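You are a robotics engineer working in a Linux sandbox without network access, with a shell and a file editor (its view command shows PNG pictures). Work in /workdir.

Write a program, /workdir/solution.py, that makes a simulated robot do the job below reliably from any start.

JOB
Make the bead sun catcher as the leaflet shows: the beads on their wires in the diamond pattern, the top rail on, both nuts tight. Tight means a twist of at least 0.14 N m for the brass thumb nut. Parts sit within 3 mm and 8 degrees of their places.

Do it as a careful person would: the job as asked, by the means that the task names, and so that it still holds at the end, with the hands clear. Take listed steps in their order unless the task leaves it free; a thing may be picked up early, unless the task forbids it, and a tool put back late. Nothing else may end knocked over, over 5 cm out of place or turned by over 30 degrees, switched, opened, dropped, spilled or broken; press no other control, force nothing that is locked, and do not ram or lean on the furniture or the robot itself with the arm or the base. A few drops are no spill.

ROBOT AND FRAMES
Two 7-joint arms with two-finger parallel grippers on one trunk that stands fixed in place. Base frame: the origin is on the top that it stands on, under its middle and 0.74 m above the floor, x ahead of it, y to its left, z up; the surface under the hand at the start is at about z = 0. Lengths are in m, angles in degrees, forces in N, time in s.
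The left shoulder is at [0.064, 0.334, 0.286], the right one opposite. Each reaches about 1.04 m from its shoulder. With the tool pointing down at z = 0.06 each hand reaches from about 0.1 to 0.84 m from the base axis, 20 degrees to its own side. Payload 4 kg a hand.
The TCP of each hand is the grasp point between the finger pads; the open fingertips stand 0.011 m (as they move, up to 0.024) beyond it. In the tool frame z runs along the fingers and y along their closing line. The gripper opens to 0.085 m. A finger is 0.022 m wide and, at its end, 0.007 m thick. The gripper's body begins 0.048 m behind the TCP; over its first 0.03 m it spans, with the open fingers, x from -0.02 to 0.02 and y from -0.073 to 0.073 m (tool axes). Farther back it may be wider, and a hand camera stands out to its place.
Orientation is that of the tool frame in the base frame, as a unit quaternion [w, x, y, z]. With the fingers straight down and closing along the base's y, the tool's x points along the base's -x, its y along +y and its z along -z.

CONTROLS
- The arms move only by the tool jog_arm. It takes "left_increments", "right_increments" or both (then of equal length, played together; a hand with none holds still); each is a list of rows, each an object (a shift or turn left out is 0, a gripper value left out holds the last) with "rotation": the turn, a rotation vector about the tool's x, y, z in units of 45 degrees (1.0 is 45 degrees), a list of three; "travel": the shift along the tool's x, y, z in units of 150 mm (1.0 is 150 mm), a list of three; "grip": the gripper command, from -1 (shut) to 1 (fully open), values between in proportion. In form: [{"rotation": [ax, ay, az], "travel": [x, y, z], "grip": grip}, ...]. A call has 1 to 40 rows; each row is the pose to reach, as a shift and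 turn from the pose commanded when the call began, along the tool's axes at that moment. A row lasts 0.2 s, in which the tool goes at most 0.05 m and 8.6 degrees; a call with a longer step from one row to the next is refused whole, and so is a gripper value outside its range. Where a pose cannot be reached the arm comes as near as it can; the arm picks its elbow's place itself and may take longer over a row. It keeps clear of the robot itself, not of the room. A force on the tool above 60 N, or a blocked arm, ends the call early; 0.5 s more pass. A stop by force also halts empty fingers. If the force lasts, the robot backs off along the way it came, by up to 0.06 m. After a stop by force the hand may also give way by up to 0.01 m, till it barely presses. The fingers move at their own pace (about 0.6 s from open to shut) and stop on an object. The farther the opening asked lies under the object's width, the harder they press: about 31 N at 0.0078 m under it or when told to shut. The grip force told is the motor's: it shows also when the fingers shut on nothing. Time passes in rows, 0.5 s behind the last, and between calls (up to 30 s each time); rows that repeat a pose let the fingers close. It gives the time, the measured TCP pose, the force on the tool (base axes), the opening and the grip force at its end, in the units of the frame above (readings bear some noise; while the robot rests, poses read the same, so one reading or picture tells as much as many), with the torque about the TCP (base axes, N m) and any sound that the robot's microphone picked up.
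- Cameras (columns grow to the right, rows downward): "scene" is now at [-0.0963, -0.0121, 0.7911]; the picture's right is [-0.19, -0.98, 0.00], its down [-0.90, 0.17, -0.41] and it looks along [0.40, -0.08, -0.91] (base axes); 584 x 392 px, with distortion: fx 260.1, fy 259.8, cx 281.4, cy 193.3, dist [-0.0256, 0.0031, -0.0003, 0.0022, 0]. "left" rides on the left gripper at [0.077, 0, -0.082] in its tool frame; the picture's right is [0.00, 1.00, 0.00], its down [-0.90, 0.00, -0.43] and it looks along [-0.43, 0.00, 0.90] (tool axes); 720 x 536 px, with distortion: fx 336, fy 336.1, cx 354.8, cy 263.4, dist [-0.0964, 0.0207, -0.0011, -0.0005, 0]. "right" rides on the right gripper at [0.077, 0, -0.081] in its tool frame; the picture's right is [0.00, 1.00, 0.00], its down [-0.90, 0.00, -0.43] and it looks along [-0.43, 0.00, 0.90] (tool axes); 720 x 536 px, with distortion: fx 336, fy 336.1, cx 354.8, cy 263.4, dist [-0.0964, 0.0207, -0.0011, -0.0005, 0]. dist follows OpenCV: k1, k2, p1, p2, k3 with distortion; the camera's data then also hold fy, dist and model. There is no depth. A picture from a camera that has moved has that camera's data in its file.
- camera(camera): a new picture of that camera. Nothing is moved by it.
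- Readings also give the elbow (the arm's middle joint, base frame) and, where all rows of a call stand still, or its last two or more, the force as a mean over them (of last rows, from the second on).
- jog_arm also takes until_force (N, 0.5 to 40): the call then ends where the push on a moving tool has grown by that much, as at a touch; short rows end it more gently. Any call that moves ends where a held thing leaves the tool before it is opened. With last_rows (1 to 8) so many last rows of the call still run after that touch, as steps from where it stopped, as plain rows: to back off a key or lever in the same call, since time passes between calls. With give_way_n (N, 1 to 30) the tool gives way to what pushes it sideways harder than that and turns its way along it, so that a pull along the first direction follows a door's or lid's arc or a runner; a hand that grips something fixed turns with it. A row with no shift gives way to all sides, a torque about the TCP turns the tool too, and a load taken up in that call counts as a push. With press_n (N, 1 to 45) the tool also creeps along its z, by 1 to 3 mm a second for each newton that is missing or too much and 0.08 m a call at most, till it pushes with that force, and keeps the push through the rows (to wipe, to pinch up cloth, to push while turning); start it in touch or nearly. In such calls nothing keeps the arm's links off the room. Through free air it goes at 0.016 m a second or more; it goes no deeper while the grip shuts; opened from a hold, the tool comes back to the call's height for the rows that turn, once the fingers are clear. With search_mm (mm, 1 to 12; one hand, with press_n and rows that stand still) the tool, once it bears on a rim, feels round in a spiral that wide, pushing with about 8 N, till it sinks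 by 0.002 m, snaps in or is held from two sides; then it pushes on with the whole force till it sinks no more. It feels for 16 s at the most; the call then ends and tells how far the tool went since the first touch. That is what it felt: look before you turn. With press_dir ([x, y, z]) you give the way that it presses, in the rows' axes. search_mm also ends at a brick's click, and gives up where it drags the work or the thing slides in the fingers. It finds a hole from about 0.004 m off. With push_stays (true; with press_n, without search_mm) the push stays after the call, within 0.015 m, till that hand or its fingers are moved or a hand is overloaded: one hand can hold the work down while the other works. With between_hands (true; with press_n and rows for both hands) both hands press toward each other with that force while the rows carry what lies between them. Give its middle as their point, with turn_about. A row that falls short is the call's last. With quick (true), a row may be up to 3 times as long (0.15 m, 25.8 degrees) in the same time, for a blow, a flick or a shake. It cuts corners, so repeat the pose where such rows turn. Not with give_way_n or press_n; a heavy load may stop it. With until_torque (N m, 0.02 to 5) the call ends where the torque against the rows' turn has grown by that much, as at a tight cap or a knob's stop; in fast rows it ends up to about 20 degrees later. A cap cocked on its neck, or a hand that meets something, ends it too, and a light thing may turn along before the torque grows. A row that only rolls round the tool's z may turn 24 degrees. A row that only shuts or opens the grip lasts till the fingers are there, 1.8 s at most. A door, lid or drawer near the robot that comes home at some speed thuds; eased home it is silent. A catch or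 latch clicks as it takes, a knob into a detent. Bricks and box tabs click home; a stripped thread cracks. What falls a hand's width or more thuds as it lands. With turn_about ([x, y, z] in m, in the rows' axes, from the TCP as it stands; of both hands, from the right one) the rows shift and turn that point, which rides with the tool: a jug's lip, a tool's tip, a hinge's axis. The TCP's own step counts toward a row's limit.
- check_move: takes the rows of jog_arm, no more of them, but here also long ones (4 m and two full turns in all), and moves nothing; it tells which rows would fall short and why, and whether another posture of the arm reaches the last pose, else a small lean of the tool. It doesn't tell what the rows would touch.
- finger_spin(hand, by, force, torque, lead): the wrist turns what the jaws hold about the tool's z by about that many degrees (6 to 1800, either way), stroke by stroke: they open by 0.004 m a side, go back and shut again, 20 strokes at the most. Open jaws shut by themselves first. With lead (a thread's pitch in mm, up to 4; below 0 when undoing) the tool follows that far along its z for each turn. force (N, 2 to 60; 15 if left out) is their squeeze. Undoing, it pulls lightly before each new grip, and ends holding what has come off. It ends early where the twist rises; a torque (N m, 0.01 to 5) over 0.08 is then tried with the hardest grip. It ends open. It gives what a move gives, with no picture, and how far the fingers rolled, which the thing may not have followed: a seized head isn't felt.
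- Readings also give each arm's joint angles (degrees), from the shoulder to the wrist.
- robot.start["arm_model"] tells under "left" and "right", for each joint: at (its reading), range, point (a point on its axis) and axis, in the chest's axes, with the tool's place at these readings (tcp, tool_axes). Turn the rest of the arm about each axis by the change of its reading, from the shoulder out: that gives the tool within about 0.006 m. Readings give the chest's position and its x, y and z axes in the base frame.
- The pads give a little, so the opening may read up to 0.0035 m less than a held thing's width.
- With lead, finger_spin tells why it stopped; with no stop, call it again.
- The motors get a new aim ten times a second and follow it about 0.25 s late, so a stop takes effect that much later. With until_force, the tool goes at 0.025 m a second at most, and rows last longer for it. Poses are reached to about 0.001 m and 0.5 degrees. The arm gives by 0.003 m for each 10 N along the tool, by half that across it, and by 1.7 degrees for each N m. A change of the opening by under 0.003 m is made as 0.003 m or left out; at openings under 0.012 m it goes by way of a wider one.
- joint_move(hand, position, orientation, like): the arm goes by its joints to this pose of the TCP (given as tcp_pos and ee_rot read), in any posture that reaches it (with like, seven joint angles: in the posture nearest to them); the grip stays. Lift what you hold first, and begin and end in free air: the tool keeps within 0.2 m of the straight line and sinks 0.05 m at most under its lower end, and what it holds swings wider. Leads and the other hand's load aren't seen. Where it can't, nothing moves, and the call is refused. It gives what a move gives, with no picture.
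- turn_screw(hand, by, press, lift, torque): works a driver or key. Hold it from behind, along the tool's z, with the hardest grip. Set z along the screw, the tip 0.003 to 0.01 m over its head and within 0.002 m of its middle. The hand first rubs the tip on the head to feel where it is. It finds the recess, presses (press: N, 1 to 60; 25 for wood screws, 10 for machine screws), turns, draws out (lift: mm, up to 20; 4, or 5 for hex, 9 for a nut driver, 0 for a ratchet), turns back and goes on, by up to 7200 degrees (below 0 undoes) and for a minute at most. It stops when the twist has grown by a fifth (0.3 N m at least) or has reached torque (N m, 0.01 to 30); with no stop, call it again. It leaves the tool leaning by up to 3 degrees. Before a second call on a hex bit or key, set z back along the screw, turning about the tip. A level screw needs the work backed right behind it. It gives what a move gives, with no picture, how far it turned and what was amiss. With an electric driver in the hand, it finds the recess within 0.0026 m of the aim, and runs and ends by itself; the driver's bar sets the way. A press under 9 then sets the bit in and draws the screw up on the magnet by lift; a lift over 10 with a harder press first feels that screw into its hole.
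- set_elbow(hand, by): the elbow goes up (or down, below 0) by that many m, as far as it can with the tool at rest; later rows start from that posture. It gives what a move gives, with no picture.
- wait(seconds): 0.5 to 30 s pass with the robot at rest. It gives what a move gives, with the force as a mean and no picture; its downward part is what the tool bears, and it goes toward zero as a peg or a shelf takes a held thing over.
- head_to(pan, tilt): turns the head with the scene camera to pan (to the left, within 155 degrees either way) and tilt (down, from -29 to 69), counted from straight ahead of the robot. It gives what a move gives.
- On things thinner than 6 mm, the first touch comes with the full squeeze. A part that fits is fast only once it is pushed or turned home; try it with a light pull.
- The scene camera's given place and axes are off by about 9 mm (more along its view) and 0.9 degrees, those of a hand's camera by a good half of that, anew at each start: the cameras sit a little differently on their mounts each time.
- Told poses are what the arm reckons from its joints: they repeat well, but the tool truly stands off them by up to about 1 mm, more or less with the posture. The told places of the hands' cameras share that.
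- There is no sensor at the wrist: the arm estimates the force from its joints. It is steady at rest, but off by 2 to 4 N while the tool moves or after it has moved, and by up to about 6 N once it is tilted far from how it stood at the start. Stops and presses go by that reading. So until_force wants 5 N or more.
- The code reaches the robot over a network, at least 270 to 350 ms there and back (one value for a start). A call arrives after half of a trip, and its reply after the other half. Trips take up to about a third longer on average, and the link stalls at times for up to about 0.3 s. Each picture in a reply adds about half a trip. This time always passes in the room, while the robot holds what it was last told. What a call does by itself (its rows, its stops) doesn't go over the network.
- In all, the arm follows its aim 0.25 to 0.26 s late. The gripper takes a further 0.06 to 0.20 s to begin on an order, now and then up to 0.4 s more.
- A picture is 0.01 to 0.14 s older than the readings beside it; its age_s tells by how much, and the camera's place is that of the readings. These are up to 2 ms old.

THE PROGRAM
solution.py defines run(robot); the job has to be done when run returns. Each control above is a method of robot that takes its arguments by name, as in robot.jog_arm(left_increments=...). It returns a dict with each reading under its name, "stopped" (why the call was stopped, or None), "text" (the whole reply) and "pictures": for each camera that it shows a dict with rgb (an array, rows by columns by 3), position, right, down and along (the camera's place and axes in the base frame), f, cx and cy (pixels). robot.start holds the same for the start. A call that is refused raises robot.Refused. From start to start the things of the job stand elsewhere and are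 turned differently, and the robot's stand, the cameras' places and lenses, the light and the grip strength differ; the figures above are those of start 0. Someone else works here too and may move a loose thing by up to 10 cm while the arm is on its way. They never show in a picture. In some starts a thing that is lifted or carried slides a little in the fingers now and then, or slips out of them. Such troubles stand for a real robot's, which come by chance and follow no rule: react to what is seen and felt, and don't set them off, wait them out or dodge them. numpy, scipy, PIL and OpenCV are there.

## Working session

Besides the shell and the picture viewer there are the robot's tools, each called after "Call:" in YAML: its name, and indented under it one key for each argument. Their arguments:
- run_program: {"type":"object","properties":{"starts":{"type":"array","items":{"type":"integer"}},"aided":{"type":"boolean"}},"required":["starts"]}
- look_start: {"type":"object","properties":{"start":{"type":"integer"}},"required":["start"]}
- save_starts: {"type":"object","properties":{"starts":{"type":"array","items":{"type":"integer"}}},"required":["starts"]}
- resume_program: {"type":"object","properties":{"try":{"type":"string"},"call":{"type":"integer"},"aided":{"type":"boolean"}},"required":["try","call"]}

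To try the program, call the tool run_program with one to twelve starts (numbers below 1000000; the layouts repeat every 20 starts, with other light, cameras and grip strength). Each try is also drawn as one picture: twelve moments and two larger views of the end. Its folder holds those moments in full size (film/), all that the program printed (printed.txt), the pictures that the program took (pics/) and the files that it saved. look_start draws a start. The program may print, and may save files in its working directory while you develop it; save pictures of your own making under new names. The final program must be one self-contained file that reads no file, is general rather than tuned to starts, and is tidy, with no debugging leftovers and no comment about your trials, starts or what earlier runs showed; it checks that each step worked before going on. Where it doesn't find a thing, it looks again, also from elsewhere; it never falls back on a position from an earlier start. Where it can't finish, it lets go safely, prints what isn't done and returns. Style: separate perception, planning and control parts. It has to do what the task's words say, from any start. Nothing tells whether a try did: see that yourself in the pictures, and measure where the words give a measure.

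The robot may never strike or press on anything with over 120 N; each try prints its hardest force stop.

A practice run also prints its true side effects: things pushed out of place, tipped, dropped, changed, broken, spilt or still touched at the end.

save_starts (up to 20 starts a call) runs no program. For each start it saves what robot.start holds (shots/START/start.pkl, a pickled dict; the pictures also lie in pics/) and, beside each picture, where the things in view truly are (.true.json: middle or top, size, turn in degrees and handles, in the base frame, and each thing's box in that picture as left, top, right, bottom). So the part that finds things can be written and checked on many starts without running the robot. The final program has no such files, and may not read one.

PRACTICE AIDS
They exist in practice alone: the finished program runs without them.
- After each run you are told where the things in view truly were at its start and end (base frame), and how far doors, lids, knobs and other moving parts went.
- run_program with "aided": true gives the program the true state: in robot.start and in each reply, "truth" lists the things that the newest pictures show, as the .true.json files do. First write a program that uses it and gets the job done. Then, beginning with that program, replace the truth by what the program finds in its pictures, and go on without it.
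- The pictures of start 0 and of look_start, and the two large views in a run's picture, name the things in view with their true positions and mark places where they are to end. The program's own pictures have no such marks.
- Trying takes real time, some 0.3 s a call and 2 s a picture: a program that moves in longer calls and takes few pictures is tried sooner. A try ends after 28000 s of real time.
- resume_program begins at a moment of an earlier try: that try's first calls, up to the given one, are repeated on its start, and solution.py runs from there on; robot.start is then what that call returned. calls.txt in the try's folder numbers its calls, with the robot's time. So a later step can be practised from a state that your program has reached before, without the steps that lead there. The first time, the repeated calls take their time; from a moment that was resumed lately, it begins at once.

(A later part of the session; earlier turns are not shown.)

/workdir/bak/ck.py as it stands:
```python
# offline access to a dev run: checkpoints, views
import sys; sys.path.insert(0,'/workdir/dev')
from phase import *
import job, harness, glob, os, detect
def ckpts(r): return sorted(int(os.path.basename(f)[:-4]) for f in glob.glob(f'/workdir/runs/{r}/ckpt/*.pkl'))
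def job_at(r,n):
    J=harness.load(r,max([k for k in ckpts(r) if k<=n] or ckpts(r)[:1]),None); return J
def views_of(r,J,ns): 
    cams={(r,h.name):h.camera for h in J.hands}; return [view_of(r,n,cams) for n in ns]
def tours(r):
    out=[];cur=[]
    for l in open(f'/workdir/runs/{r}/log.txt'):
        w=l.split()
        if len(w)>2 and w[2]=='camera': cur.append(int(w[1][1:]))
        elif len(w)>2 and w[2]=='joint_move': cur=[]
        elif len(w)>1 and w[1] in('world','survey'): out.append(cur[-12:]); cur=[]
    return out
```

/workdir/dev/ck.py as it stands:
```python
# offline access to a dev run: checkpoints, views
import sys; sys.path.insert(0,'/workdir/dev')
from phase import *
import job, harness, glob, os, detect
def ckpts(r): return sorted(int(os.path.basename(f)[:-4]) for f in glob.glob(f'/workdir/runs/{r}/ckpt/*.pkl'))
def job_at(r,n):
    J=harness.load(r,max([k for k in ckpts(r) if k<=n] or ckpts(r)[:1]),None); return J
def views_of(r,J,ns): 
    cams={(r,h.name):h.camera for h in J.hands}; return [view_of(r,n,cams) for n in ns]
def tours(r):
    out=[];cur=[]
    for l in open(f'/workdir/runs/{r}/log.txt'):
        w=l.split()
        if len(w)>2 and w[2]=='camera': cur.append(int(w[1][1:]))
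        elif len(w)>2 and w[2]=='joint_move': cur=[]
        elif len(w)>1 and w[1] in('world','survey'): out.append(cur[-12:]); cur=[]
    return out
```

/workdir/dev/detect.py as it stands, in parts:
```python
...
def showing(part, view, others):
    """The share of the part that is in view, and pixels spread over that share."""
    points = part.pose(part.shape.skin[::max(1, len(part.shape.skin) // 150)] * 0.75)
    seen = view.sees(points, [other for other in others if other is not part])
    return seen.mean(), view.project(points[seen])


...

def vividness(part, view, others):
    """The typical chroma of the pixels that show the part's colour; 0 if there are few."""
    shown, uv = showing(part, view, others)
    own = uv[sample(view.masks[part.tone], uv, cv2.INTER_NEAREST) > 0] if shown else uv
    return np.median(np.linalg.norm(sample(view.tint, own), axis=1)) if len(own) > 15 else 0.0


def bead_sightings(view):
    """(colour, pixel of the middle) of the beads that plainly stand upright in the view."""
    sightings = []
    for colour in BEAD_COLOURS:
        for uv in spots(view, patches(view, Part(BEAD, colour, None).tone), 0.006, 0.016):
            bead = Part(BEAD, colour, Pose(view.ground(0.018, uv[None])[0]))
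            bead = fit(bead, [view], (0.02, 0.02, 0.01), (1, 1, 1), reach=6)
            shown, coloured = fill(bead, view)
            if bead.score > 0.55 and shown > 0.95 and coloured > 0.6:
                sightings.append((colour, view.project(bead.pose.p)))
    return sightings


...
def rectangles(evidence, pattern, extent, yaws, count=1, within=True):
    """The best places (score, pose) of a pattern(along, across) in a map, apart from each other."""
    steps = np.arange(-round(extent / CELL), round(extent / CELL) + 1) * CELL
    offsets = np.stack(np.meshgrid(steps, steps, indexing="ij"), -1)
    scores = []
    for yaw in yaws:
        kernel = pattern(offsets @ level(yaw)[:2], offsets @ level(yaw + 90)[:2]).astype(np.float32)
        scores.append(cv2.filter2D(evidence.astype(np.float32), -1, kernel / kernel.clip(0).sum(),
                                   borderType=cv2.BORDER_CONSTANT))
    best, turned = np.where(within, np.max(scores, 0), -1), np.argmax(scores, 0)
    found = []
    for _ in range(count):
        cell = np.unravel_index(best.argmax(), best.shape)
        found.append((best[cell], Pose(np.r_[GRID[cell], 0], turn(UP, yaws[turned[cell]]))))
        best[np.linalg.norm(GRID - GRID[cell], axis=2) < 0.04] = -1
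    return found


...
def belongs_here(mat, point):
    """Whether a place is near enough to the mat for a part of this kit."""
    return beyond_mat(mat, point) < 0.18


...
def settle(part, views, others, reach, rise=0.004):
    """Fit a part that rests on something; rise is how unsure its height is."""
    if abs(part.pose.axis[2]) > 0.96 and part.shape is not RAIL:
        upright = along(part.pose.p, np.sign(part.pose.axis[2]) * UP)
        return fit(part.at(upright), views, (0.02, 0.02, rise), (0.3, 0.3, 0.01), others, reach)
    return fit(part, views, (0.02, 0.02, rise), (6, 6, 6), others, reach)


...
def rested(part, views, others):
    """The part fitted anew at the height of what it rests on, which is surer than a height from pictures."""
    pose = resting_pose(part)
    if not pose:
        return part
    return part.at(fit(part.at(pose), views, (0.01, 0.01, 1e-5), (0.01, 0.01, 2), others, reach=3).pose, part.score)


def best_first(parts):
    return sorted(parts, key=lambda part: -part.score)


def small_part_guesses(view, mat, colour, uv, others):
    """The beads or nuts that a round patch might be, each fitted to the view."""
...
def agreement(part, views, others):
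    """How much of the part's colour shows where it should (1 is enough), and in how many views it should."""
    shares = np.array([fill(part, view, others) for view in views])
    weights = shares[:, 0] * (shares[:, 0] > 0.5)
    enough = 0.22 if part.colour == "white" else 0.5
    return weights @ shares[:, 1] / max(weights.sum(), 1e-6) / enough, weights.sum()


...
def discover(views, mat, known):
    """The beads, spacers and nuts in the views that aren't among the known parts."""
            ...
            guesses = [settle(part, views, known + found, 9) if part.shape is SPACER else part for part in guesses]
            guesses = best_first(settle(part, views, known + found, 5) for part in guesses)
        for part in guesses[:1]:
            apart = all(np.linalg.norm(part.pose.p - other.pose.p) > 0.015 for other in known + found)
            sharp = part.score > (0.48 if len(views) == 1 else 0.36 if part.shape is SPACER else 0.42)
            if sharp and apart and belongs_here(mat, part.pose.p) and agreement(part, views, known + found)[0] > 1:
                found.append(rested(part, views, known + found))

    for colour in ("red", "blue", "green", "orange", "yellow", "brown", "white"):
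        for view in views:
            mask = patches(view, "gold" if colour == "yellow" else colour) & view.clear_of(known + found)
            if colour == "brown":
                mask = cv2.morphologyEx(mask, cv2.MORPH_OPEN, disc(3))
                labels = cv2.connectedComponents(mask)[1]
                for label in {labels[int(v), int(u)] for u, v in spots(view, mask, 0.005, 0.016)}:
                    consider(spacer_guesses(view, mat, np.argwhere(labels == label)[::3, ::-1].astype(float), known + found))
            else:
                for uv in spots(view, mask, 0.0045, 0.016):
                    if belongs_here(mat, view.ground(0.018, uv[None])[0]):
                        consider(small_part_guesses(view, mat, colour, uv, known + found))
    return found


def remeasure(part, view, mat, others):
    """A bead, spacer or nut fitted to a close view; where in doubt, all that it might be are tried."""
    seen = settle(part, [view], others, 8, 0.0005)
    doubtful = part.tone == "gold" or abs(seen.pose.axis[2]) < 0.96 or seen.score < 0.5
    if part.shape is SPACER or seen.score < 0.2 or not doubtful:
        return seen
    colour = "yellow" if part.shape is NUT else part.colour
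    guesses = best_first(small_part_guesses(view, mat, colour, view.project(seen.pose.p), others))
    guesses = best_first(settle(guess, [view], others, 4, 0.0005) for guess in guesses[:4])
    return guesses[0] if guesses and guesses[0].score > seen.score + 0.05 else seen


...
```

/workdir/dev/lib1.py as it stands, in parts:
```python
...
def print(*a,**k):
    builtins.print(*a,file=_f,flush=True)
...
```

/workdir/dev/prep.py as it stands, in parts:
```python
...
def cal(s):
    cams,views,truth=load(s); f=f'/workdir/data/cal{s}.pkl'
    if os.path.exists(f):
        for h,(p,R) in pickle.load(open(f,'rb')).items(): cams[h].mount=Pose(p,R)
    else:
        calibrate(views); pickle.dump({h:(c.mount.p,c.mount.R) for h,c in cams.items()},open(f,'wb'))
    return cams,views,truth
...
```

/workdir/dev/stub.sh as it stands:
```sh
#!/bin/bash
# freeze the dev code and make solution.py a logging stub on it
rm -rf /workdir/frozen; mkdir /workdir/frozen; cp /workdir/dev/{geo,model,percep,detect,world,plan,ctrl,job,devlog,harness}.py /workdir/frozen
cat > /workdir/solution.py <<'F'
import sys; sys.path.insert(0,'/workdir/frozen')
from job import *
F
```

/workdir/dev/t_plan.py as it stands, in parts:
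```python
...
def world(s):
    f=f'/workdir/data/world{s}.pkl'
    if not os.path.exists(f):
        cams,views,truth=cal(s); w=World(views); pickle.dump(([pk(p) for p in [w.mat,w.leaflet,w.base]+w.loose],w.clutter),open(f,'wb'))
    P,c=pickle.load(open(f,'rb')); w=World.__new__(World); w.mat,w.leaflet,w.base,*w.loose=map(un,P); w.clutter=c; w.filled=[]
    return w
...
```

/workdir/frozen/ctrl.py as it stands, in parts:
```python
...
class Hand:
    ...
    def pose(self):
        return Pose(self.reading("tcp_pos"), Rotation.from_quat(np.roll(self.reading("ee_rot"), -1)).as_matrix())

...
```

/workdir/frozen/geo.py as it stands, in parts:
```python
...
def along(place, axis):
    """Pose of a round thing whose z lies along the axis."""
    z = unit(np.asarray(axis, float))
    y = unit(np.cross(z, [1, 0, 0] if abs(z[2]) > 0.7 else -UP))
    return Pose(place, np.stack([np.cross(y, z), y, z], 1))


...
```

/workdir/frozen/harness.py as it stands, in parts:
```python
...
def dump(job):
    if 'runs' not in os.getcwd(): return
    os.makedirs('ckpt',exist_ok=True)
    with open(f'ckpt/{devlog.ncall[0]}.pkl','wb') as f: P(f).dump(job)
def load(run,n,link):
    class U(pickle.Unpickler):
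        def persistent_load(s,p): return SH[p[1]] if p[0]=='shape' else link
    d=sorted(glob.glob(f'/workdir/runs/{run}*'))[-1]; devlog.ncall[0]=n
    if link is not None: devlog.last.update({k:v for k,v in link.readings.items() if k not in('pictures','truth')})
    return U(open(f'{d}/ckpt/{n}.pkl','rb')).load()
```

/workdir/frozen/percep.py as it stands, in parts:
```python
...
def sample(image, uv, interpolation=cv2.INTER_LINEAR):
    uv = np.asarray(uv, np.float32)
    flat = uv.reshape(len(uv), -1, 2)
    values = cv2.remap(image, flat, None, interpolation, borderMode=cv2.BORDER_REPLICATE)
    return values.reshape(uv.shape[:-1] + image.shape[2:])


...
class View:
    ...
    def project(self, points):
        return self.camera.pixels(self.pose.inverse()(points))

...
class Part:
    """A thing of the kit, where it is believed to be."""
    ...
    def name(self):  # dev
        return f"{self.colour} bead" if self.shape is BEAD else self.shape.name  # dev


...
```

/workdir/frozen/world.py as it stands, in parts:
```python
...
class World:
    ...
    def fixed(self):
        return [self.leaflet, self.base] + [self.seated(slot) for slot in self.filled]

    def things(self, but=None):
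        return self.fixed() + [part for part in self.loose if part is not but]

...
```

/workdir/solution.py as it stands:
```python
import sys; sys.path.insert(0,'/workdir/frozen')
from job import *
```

View /workdir/v/gold.png

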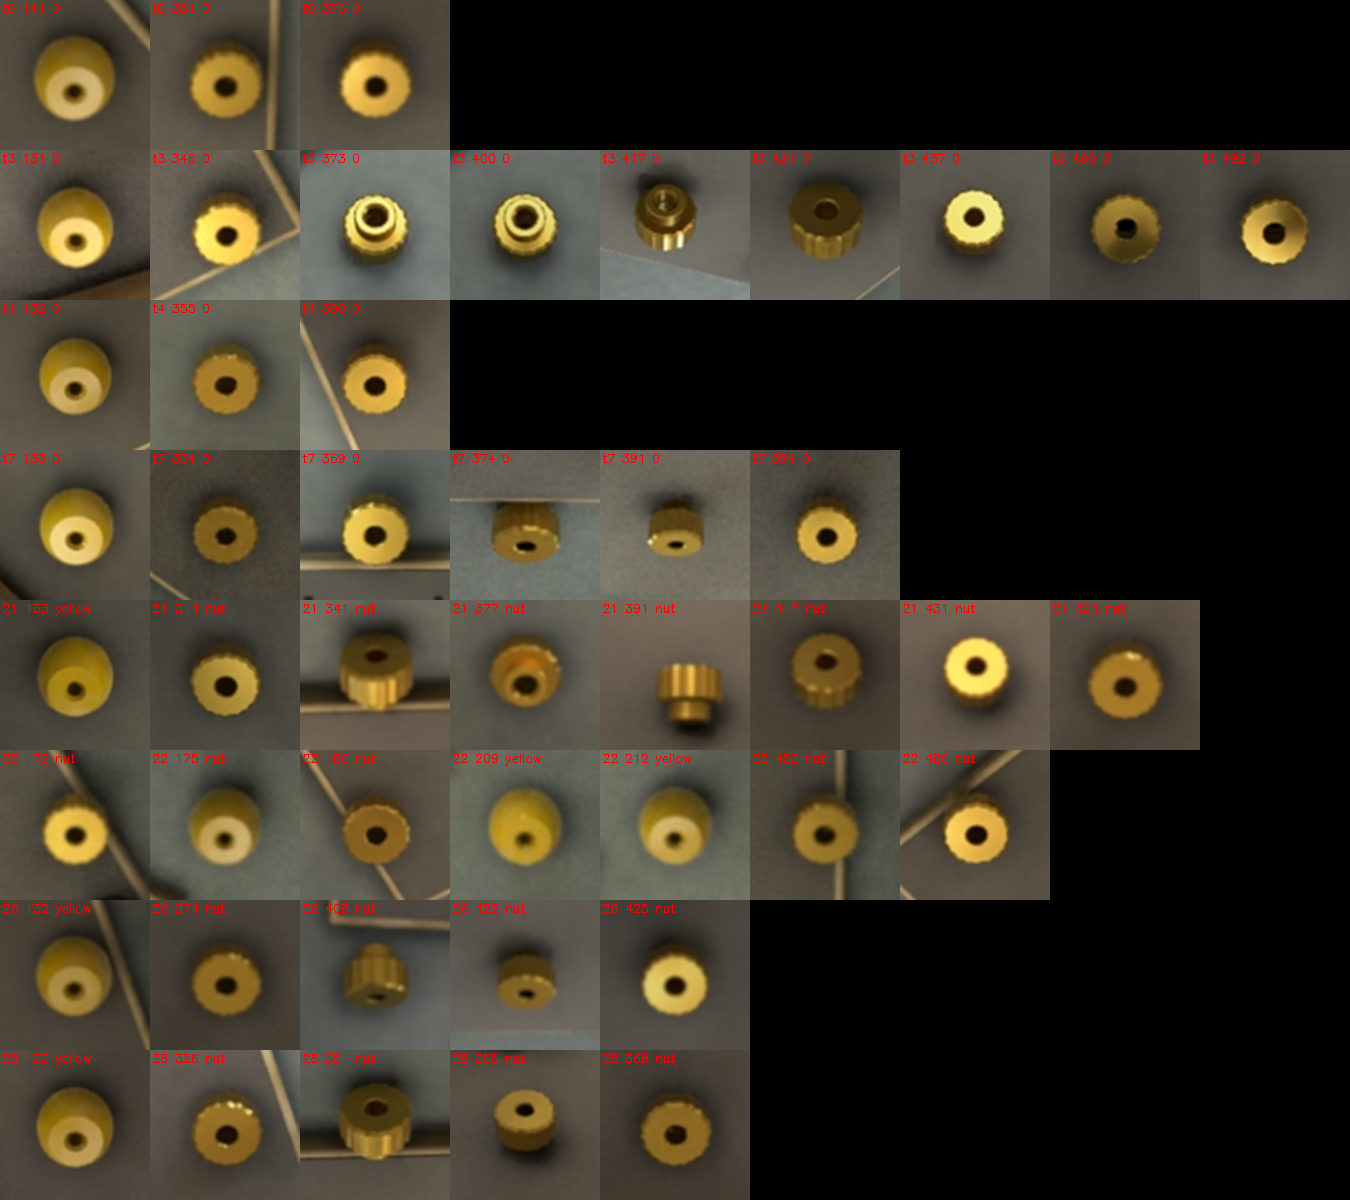

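```bash
cd /workdir && cat > /tmp/viv3.py <<'E'
import sys; sys.path.insert(0,'/workdir/dev')
from ck import *
import re, pickle, t_plan
rows=[]
def feats(p,v,others):
    shown,uv=detect.showing(p,v,others)
    if shown<0.6: return None
    own=uv[sample(v.masks['gold'],uv,cv2.INTER_NEAREST)>0]
    if len(own)<15: return None
    t=sample(v.tint,own); return t
for r in sorted(glob.glob('/workdir/runs/01[56]*')):
    r=os.path.basename(r); n=None
    for l in open(f'/workdir/runs/{r}/log.txt'):
        w=l.split()
        if len(w)>2 and w[2]=='camera': n=int(w[1][1:])
        if len(w)>2 and w[1]=='sharpen' and ('nut' in l or 'yellow' in l):
            vs=[np.array(x.split(),float) for x in re.findall(r'\[([^\]]*)\]',l)]
            bead=('yellow' in l) or (r.endswith('22') and n==175)
            J=job_at(r,n); v=views_of(r,J,[n])[0]
            p=Part(BEAD if bead else NUT,'yellow' if bead else 'gold',along(vs[1],vs[2]))
            rows.append(('close',r,n,bead,[feats(p,v,[])]))
    ns=tours(r)[0]; J=job_at(r,ns[-1]); views=views_of(r,J,ns)
    for p in J.world.loose:
        if p.tone=='gold': rows.append(('far',r,tuple(p.pose.p.round(2)),p.shape is BEAD,[feats(p,v,J.world.things(p)) for v in views]))
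for s in range(20):
    w=t_plan.world(s); cams,views,truth=t_plan.cal(s)
    for p in w.loose:
        if p.tone=='gold': rows.append(('far',s,tuple(p.pose.p.round(2)),p.shape is BEAD,[feats(p,v,w.things(p)) for v in views]))
pickle.dump(rows,open('/tmp/viv.pkl','wb'))
E
time python /tmp/viv3.py; cat > /tmp/viv4.py <<'E'
import pickle,numpy as np
rows=pickle.load(open('/tmp/viv.pkl','rb'))
F={'med':lambda t:np.median(np.linalg.norm(t,axis=1)),'p80':lambda t:np.percentile(np.linalg.norm(t,axis=1),80),'gb80':lambda t:np.percentile(t[:,1],80),'gb-rg 80':lambda t:np.percentile(t[:,1]-t[:,0],80),'gb-2rg 80':lambda t:np.percentile(t[:,1]-2*t[:,0],80),'gb-2rg 60':lambda t:np.percentile(t[:,1]-2*t[:,0],60),'gb-3rg 80':lambda t:np.percentile(t[:,1]-3*t[:,0],80),'gb-rg 90':lambda t:np.percentile(t[:,1]-t[:,0],90)}
for k,f in F.items():
  for kind in('close','far'):
    for agg in (np.median,np.max)[:1+(kind=='far')]:
      V={b:sorted(round(float(agg([f(t) for t in r[4] if t is not None])),2) for r in rows if r[0]==kind and r[3]==b and any(t is not None for t in r[4])) for b in(True,False)}
      print(k,kind,agg.__name__,'bead low',V[True][:4],'nut high',V[False][-5:])
E
python /tmp/viv4.py
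```

```text
med close median bead low [0.88, 1.08, 1.09, 1.12] nut high [0.98, 0.99, 1.0, 1.01, 1.03]
med far median bead low [1.16, 1.17, 1.18, 1.19] nut high [0.96, 0.96, 0.98, 1.35, 1.36]
med far max bead low [1.25, 1.26, 1.29, 1.35] nut high [1.02, 1.02, 1.06, 1.45, 1.46]
p80 close median bead low [1.32, 1.34, 1.38, 1.38] nut high [1.1, 1.16, 1.19, 1.24, 1.27]
p80 far median bead low [1.4, 1.42, 1.46, 1.47] nut high [1.1, 1.12, 1.16, 1.53, 1.53]
p80 far max bead low [1.57, 1.6, 1.6, 1.62] nut high [1.24, 1.28, 1.45, 1.63, 1.63]
gb80 close median bead low [1.31, 1.33, 1.36, 1.36] nut high [1.06, 1.09, 1.15, 1.19, 1.23]
gb80 far median bead low [1.38, 1.41, 1.44, 1.44] nut high [1.05, 1.08, 1.12, 1.51, 1.52]
gb80 far max bead low [1.56, 1.58, 1.58, 1.6] nut high [1.19, 1.21, 1.4, 1.61, 1.62]
gb-rg 80 close median bead low [1.12, 1.16, 1.16, 1.18] nut high [0.77, 0.77, 0.82, 0.84, 0.91]
gb-rg 80 far median bead low [1.17, 1.18, 1.18, 1.19] nut high [0.78, 0.79, 0.83, 1.28, 1.33]
gb-rg 80 far max bead low [1.35, 1.36, 1.38, 1.39] nut high [0.87, 0.88, 1.03, 1.39, 1.43]
gb-2rg 80 close median bead low [0.9, 0.94, 0.95, 0.95] nut high [0.52, 0.55, 0.58, 0.59, 0.59]
gb-2rg 80 far median bead low [0.93, 0.95, 0.95, 0.96] nut high [0.5, 0.51, 0.52, 1.05, 1.15]
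gb-2rg 80 far max bead low [1.13, 1.16, 1.17, 1.18] nut high [0.63, 0.65, 0.66, 1.17, 1.25]
gb-2rg 60 close median bead low [0.61, 0.68, 0.7, 0.77] nut high [0.47, 0.48, 0.5, 0.52, 0.56]
gb-2rg 60 far median bead low [0.78, 0.79, 0.8, 0.83] nut high [0.45, 0.46, 0.47, 0.94, 1.01]
gb-2rg 60 far max bead low [0.89, 0.96, 0.97, 0.97] nut high [0.55, 0.57, 0.61, 1.07, 1.11]
gb-3rg 80 close median bead low [0.7, 0.72, 0.73, 0.74] nut high [0.33, 0.33, 0.34, 0.49, 0.56]
gb-3rg 80 far median bead low [0.67, 0.71, 0.71, 0.73] nut high [0.29, 0.3, 0.33, 0.81, 0.97]
gb-3rg 80 far max bead low [0.92, 0.93, 0.94, 0.96] nut high [0.57, 0.65, 0.65, 0.95, 1.07]
gb-rg 90 close median bead low [1.2, 1.24, 1.27, 1.41] nut high [0.86, 0.87, 0.94, 0.98, 0.99]
gb-rg 90 far median bead low [1.25, 1.26, 1.27, 1.32] nut high [0.87, 0.91, 0.91, 1.41, 1.47]
gb-rg 90 far max bead low [1.47, 1.51, 1.53, 1.54] nut high [1.02, 1.06, 1.11, 1.47, 1.53]
real	0m26.580s
user	0m25.656s
sys	0m0.887s
```

```bash
cd /workdir && cat > /tmp/viv5.py <<'E'
import pickle,numpy as np
rows=pickle.load(open('/tmp/viv.pkl','rb'))
f=lambda t:np.percentile(t[:,1]-2*t[:,0],80)
for b in (True,False):
    V=sorted((round(float(f(t)),2),str(r[1]),len(t)) for r in rows if r[3]==b for t in r[4] if t is not None)
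    print(b,len(V),V[:12] if b else V[-26:])
E
python /tmp/viv5.py
```

```text
True 133 [(0.55, '11', 120), (0.6, '0', 121), (0.67, '015_start0', 106), (0.69, '4', 150), (0.7, '14', 150), (0.74, '015_start4', 150), (0.78, '19', 150), (0.8, '4', 150), (0.83, '10', 150), (0.83, '12', 92), (0.84, '13', 143), (0.85, '015_start3', 150)]
False 303 [(0.55, '6', 126), (0.55, '8', 156), (0.56, '5', 153), (0.57, '015_start7', 132), (0.57, '016_start28', 155), (0.58, '015_start0', 39), (0.58, '015_start3', 147), (0.58, '016_start26', 27), (0.59, '015_start7', 151), (0.59, '016_start21', 150), (0.59, '1', 156), (0.59, '19', 152), (0.6, '015_start4', 156), (0.6, '016_start21', 156), (0.6, '4', 156), (0.61, '3', 156), (0.62, '015_start7', 154), (0.62, '12', 41), (0.62, '7', 156), (0.63, '11', 154), (0.65, '17', 18), (0.66, '015_start3', 156), (0.93, '2', 156), (1.05, '016_start22', 156), (1.17, '2', 156), (1.25, '016_start22', 156)]
```

```bash
cd /workdir && python - <<'E'
s=open('dev/detect.py').read()
a=s.index('def vividness'); b=s.index('def bead_sightings')
s=s[:a]+'''def right_gold(part, views, others):
    """False for a nut that shows the yellow bead's greener hue, and for a yellow bead that doesn't."""
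    if part.tone != "gold":
        return True
    greenest = 0
    for view in views:
        shown, uv = showing(part, view, others)
        tints = sample(view.tint, uv)[sample(view.masks["gold"], uv, cv2.INTER_NEAREST) > 0] if shown > 0.3 else []
        if len(tints) > 15:
            greenest = max(greenest, np.percentile(tints @ [-2, 1], 80))
    return (greenest > 0.75) == (part.shape is BEAD)


'''+s[b:]
a=s.index('    found = []\n\n    def consider'); b=s.index('    for colour in ("red", "blue", "green"')
s=s[:a]+'''    found, doubtful = [], []

    def admit(part, least_score, least_colour, least_views):
        others = known + found
        colour, weight = agreement(part, views, others)
        apart = all(np.linalg.norm(part.pose.p - other.pose.p) > 0.015 for other in others)
        good = part.score > least_score and colour > least_colour and weight > least_views
        if good and apart and belongs_here(mat, part.pose.p):
            found.append(rested(part, views, others))
        return good

    def consider(guesses):
        guesses = best_first(part for part in guesses if part.score > 0.25)
        guesses = [part for shape in (BEAD, SPACER, NUT) for part in [g for g in guesses if g.shape is shape][:3]]
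        guesses = [part for part in guesses if right_gold(part, views, known + found)]
        if len(views) > 1:
            guesses = [settle(part, views, known + found, 9) if part.shape is SPACER else part for part in guesses]
            guesses = [settle(part, views, known + found, 5) for part in guesses]
        for part in best_first(guesses)[:1]:
            if not admit(part, 0.48 if len(views) == 1 else 0.36 if part.shape is SPACER else 0.42, 1, 0):
                doubtful.append(part)

'''+s[b:]
s=s.replace('''                        consider(small_part_guesses(view, mat, colour, uv, known + found))
    return found
''','''                        consider(small_part_guesses(view, mat, colour, uv, known + found))
    for part in best_first(doubtful):
        admit(part, 0.3, 1.25, 1.5)
    return found
''')
s=s.replace('''    guesses = best_first(small_part_guesses(view, mat, colour, view.project(seen.pose.p), others))
    guesses = best_first(settle(guess, [view], others, 4, 0.0005) for guess in guesses[:4])
    return guesses[0] if guesses and guesses[0].score > seen.score + 0.05 else seen
''','''    guesses = small_part_guesses(view, mat, colour, view.project(seen.pose.p), others)
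    guesses = best_first(guess for guess in guesses if right_gold(guess, [view], others))
    guesses = best_first(settle(guess, [view], others, 4, 0.0005) for guess in guesses[:4])
    to_beat = seen.score + 0.05 if right_gold(seen, [view], others) else 0
    return guesses[0] if guesses and guesses[0].score > to_beat else seen
''')
open('dev/detect.py','w').write(s)
E
cat > /tmp/c.py <<'E'
import sys,inspect; sys.path.insert(0,'/workdir/dev')
from ck import *
import t_plan, re, collections
def report(tag,views,w,ref):
    known=w.fixed()+[p for p in ref if p.shape is RAIL]; t=time.time()
    F=detect.discover(views,w.mat,known); T=[];X=[]
    for p in F: (T if any(np.linalg.norm(p.pose.p-q.pose.p)<0.012 and p.name==q.name for q in ref) else X).append(p)
    d=lambda p:'%s %.2f'%(p.name.replace(' bead',''),p.score)
    miss=[q.name for q in ref if q.shape is not RAIL and not any(np.linalg.norm(p.pose.p-q.pose.p)<0.012 and p.name==q.name for p in F)]
    c=collections.Counter(p.name for p in F)
    print(tag,'%.0fs'%(time.time()-t),[c[k] for k in('blue bead','white bead','red bead','yellow bead','spacer','nut')],'LOW',[d(p) for p in sorted(T,key=lambda p:p.score)[:2]],'NEW',[d(p)+'(%.2f %.2f)'%tuple(p.pose.p[:2]) for p in X],'MISS',miss,flush=True)
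if sys.argv[1]=='a':
  for s in range(0,20):
    w=t_plan.world(s); cams,views,truth=t_plan.cal(s); report(s,views,w,w.loose)
else:
  for r in sorted(glob.glob('/workdir/runs/01[56]*')):
    r=os.path.basename(r); first=job_at(r,0).world.loose
    for k,ns in enumerate(tours(r)):
        if r=='015_start3' and k==3: continue
        J=job_at(r,ns[-1]); report(r+':%d'%k,views_of(r,J,ns),J.world,J.world.loose)
E
(OMP_NUM_THREADS=1 python /tmp/c.py a > /tmp/ca.txt 2>&1 &  OMP_NUM_THREADS=1 python /tmp/c.py b > /tmp/cb.txt 2>&1; wait); cat /tmp/ca.txt /tmp/cb.txt
```

```text
0 10s [4, 6, 4, 1, 2, 2] LOW ['spacer 0.48', 'green 0.49'] NEW [] MISS []
1 9s [4, 6, 4, 1, 2, 2] LOW ['spacer 0.48', 'orange 0.48'] NEW [] MISS []
2 11s [4, 6, 4, 1, 2, 2] LOW ['red 0.45', 'green 0.49'] NEW ['yellow 0.53(0.51 -0.35)'] MISS ['nut']
3 10s [4, 6, 4, 1, 2, 2] LOW ['red 0.51', 'red 0.51'] NEW [] MISS []
4 10s [4, 6, 4, 1, 2, 2] LOW ['spacer 0.49', 'green 0.52'] NEW [] MISS []
5 11s [4, 6, 4, 1, 2, 2] LOW ['orange 0.51', 'red 0.52'] NEW [] MISS []
6 11s [4, 6, 4, 1, 2, 2] LOW ['yellow 0.44', 'spacer 0.49'] NEW [] MISS []
7 9s [4, 6, 4, 1, 2, 2] LOW ['spacer 0.39', 'orange 0.53'] NEW [] MISS []
8 12s [4, 6, 4, 1, 2, 2] LOW ['spacer 0.32', 'red 0.41'] NEW [] MISS []
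9 11s [4, 6, 4, 1, 2, 2] LOW ['orange 0.55', 'spacer 0.56'] NEW [] MISS []
10 9s [4, 6, 4, 1, 2, 2] LOW ['blue 0.44', 'blue 0.51'] NEW [] MISS []
11 10s [4, 6, 4, 1, 2, 2] LOW ['red 0.43', 'red 0.52'] NEW [] MISS []
12 9s [4, 6, 4, 1, 2, 2] LOW ['orange 0.49', 'spacer 0.51'] NEW [] MISS []
13 10s [4, 6, 4, 1, 2, 2] LOW ['red 0.50', 'nut 0.52'] NEW [] MISS []
14 9s [4, 6, 4, 1, 2, 2] LOW ['spacer 0.43', 'spacer 0.48'] NEW [] MISS []
15 7s [4, 6, 4, 1, 2, 2] LOW ['spacer 0.46', 'orange 0.51'] NEW [] MISS []
16 8s [4, 6, 4, 1, 2, 2] LOW ['spacer 0.39', 'red 0.46'] NEW [] MISS []
17 10s [4, 6, 4, 1, 2, 2] LOW ['blue 0.43', 'spacer 0.51'] NEW [] MISS []
18 11s [4, 6, 4, 1, 2, 2] LOW ['spacer 0.49', 'orange 0.50'] NEW [] MISS []
19 8s [4, 6, 4, 1, 2, 2] LOW ['nut 0.46', 'spacer 0.46'] NEW [] MISS []
015_start0:0 10s [4, 6, 4, 1, 2, 2] LOW ['spacer 0.42', 'red 0.44'] NEW [] MISS []
015_start3:0 10s [4, 6, 4, 1, 2, 2] LOW ['nut 0.46', 'red 0.47'] NEW [] MISS []
015_start3:1 7s [0, 0, 0, 0, 1, 2] LOW ['spacer 0.42', 'orange 0.48'] NEW [] MISS []
015_start3:2 6s [0, 0, 0, 0, 0, 1] LOW ['orange 0.50', 'nut 0.50'] NEW [] MISS []
015_start4:0 10s [4, 6, 4, 1, 2, 2] LOW ['spacer 0.48', 'red 0.52'] NEW [] MISS []
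015_start4:1 6s [0, 0, 0, 0, 1, 2] LOW ['spacer 0.52', 'green 0.53'] NEW [] MISS []
015_start7:0 9s [4, 6, 4, 1, 2, 2] LOW ['spacer 0.43', 'orange 0.53'] NEW [] MISS []
016_start21:0 8s [4, 6, 4, 1, 2, 2] LOW ['spacer 0.43', 'white 0.47'] NEW [] MISS []
016_start21:1 2s [0, 0, 0, 0, 0, 1] LOW ['green 0.44', 'nut 0.45'] NEW [] MISS []
016_start21:2 3s [0, 0, 0, 0, 0, 1] LOW ['orange 0.50', 'green 0.50'] NEW [] MISS []
016_start22:0 11s [4, 6, 4, 1, 2, 2] LOW ['red 0.43', 'spacer 0.45'] NEW ['yellow 0.49(0.51 -0.35)'] MISS ['nut']
016_start22:1 12s [2, 2, 1, 1, 2, 2] LOW ['spacer 0.37', 'white 0.46'] NEW ['orange 0.41(0.34 0.24)', 'red 0.41(0.49 0.11)', 'blue 0.39(0.14 -0.33)', 'yellow 0.32(0.51 -0.35)'] MISS ['nut']
016_start22:2 6s [0, 0, 1, 0, 2, 2] LOW ['spacer 0.43', 'green 0.45'] NEW ['red 0.41(0.49 0.11)'] MISS []
016_start22:3 10s [0, 0, 1, 0, 2, 2] LOW ['red 0.45', 'nut 0.47'] NEW ['orange 0.41(0.34 0.24)', 'spacer 0.36(0.45 -0.18)'] MISS []
016_start22:4 6s [0, 0, 0, 0, 1, 2] LOW ['spacer 0.42', 'green 0.45'] NEW [] MISS []
016_start26:0 10s [4, 6, 4, 1, 2, 2] LOW ['spacer 0.35', 'spacer 0.42'] NEW [] MISS []
016_start28:0 9s [4, 6, 4, 1, 2, 2] LOW ['orange 0.46', 'spacer 0.47'] NEW [] MISS []
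```

```bash
cd /workdir && dev/stub.sh && cat dev/digest.sh
```

```text
#!/bin/bash
# anomalies of a run
for d in /workdir/runs/$1_*; do echo "== $(basename $d) $(grep -m1 ' world ' $d/log.txt) end $(tail -1 $d/log.txt | cut -d' ' -f1) checks $(grep -c ' check ' $d/log.txt) swings $(grep -c joint_move $d/log.txt)"; grep -E "FAILED|failed|NOT SEATED|LOST|PUT BACK|REPLAN|DRAG|INSPECT|EASE| survey | gone | new |held None|base .* False|stopped in|out of reach|Refused|spun .* None" $d/log.txt | sed -E 's/stopped in row [0-9]+ \((left|right) hand\)//; s/; the commanded.*//; s/J \([^)]*\)//; s/the force on the tool changed by as much as was asked/touch/' | awk '$1>25' | grep -vE "until_force': 6\} \[[^ ]+ [^ ]+ 0.0[3-6].*touch" | cut -c1-${2:-150}; done
```

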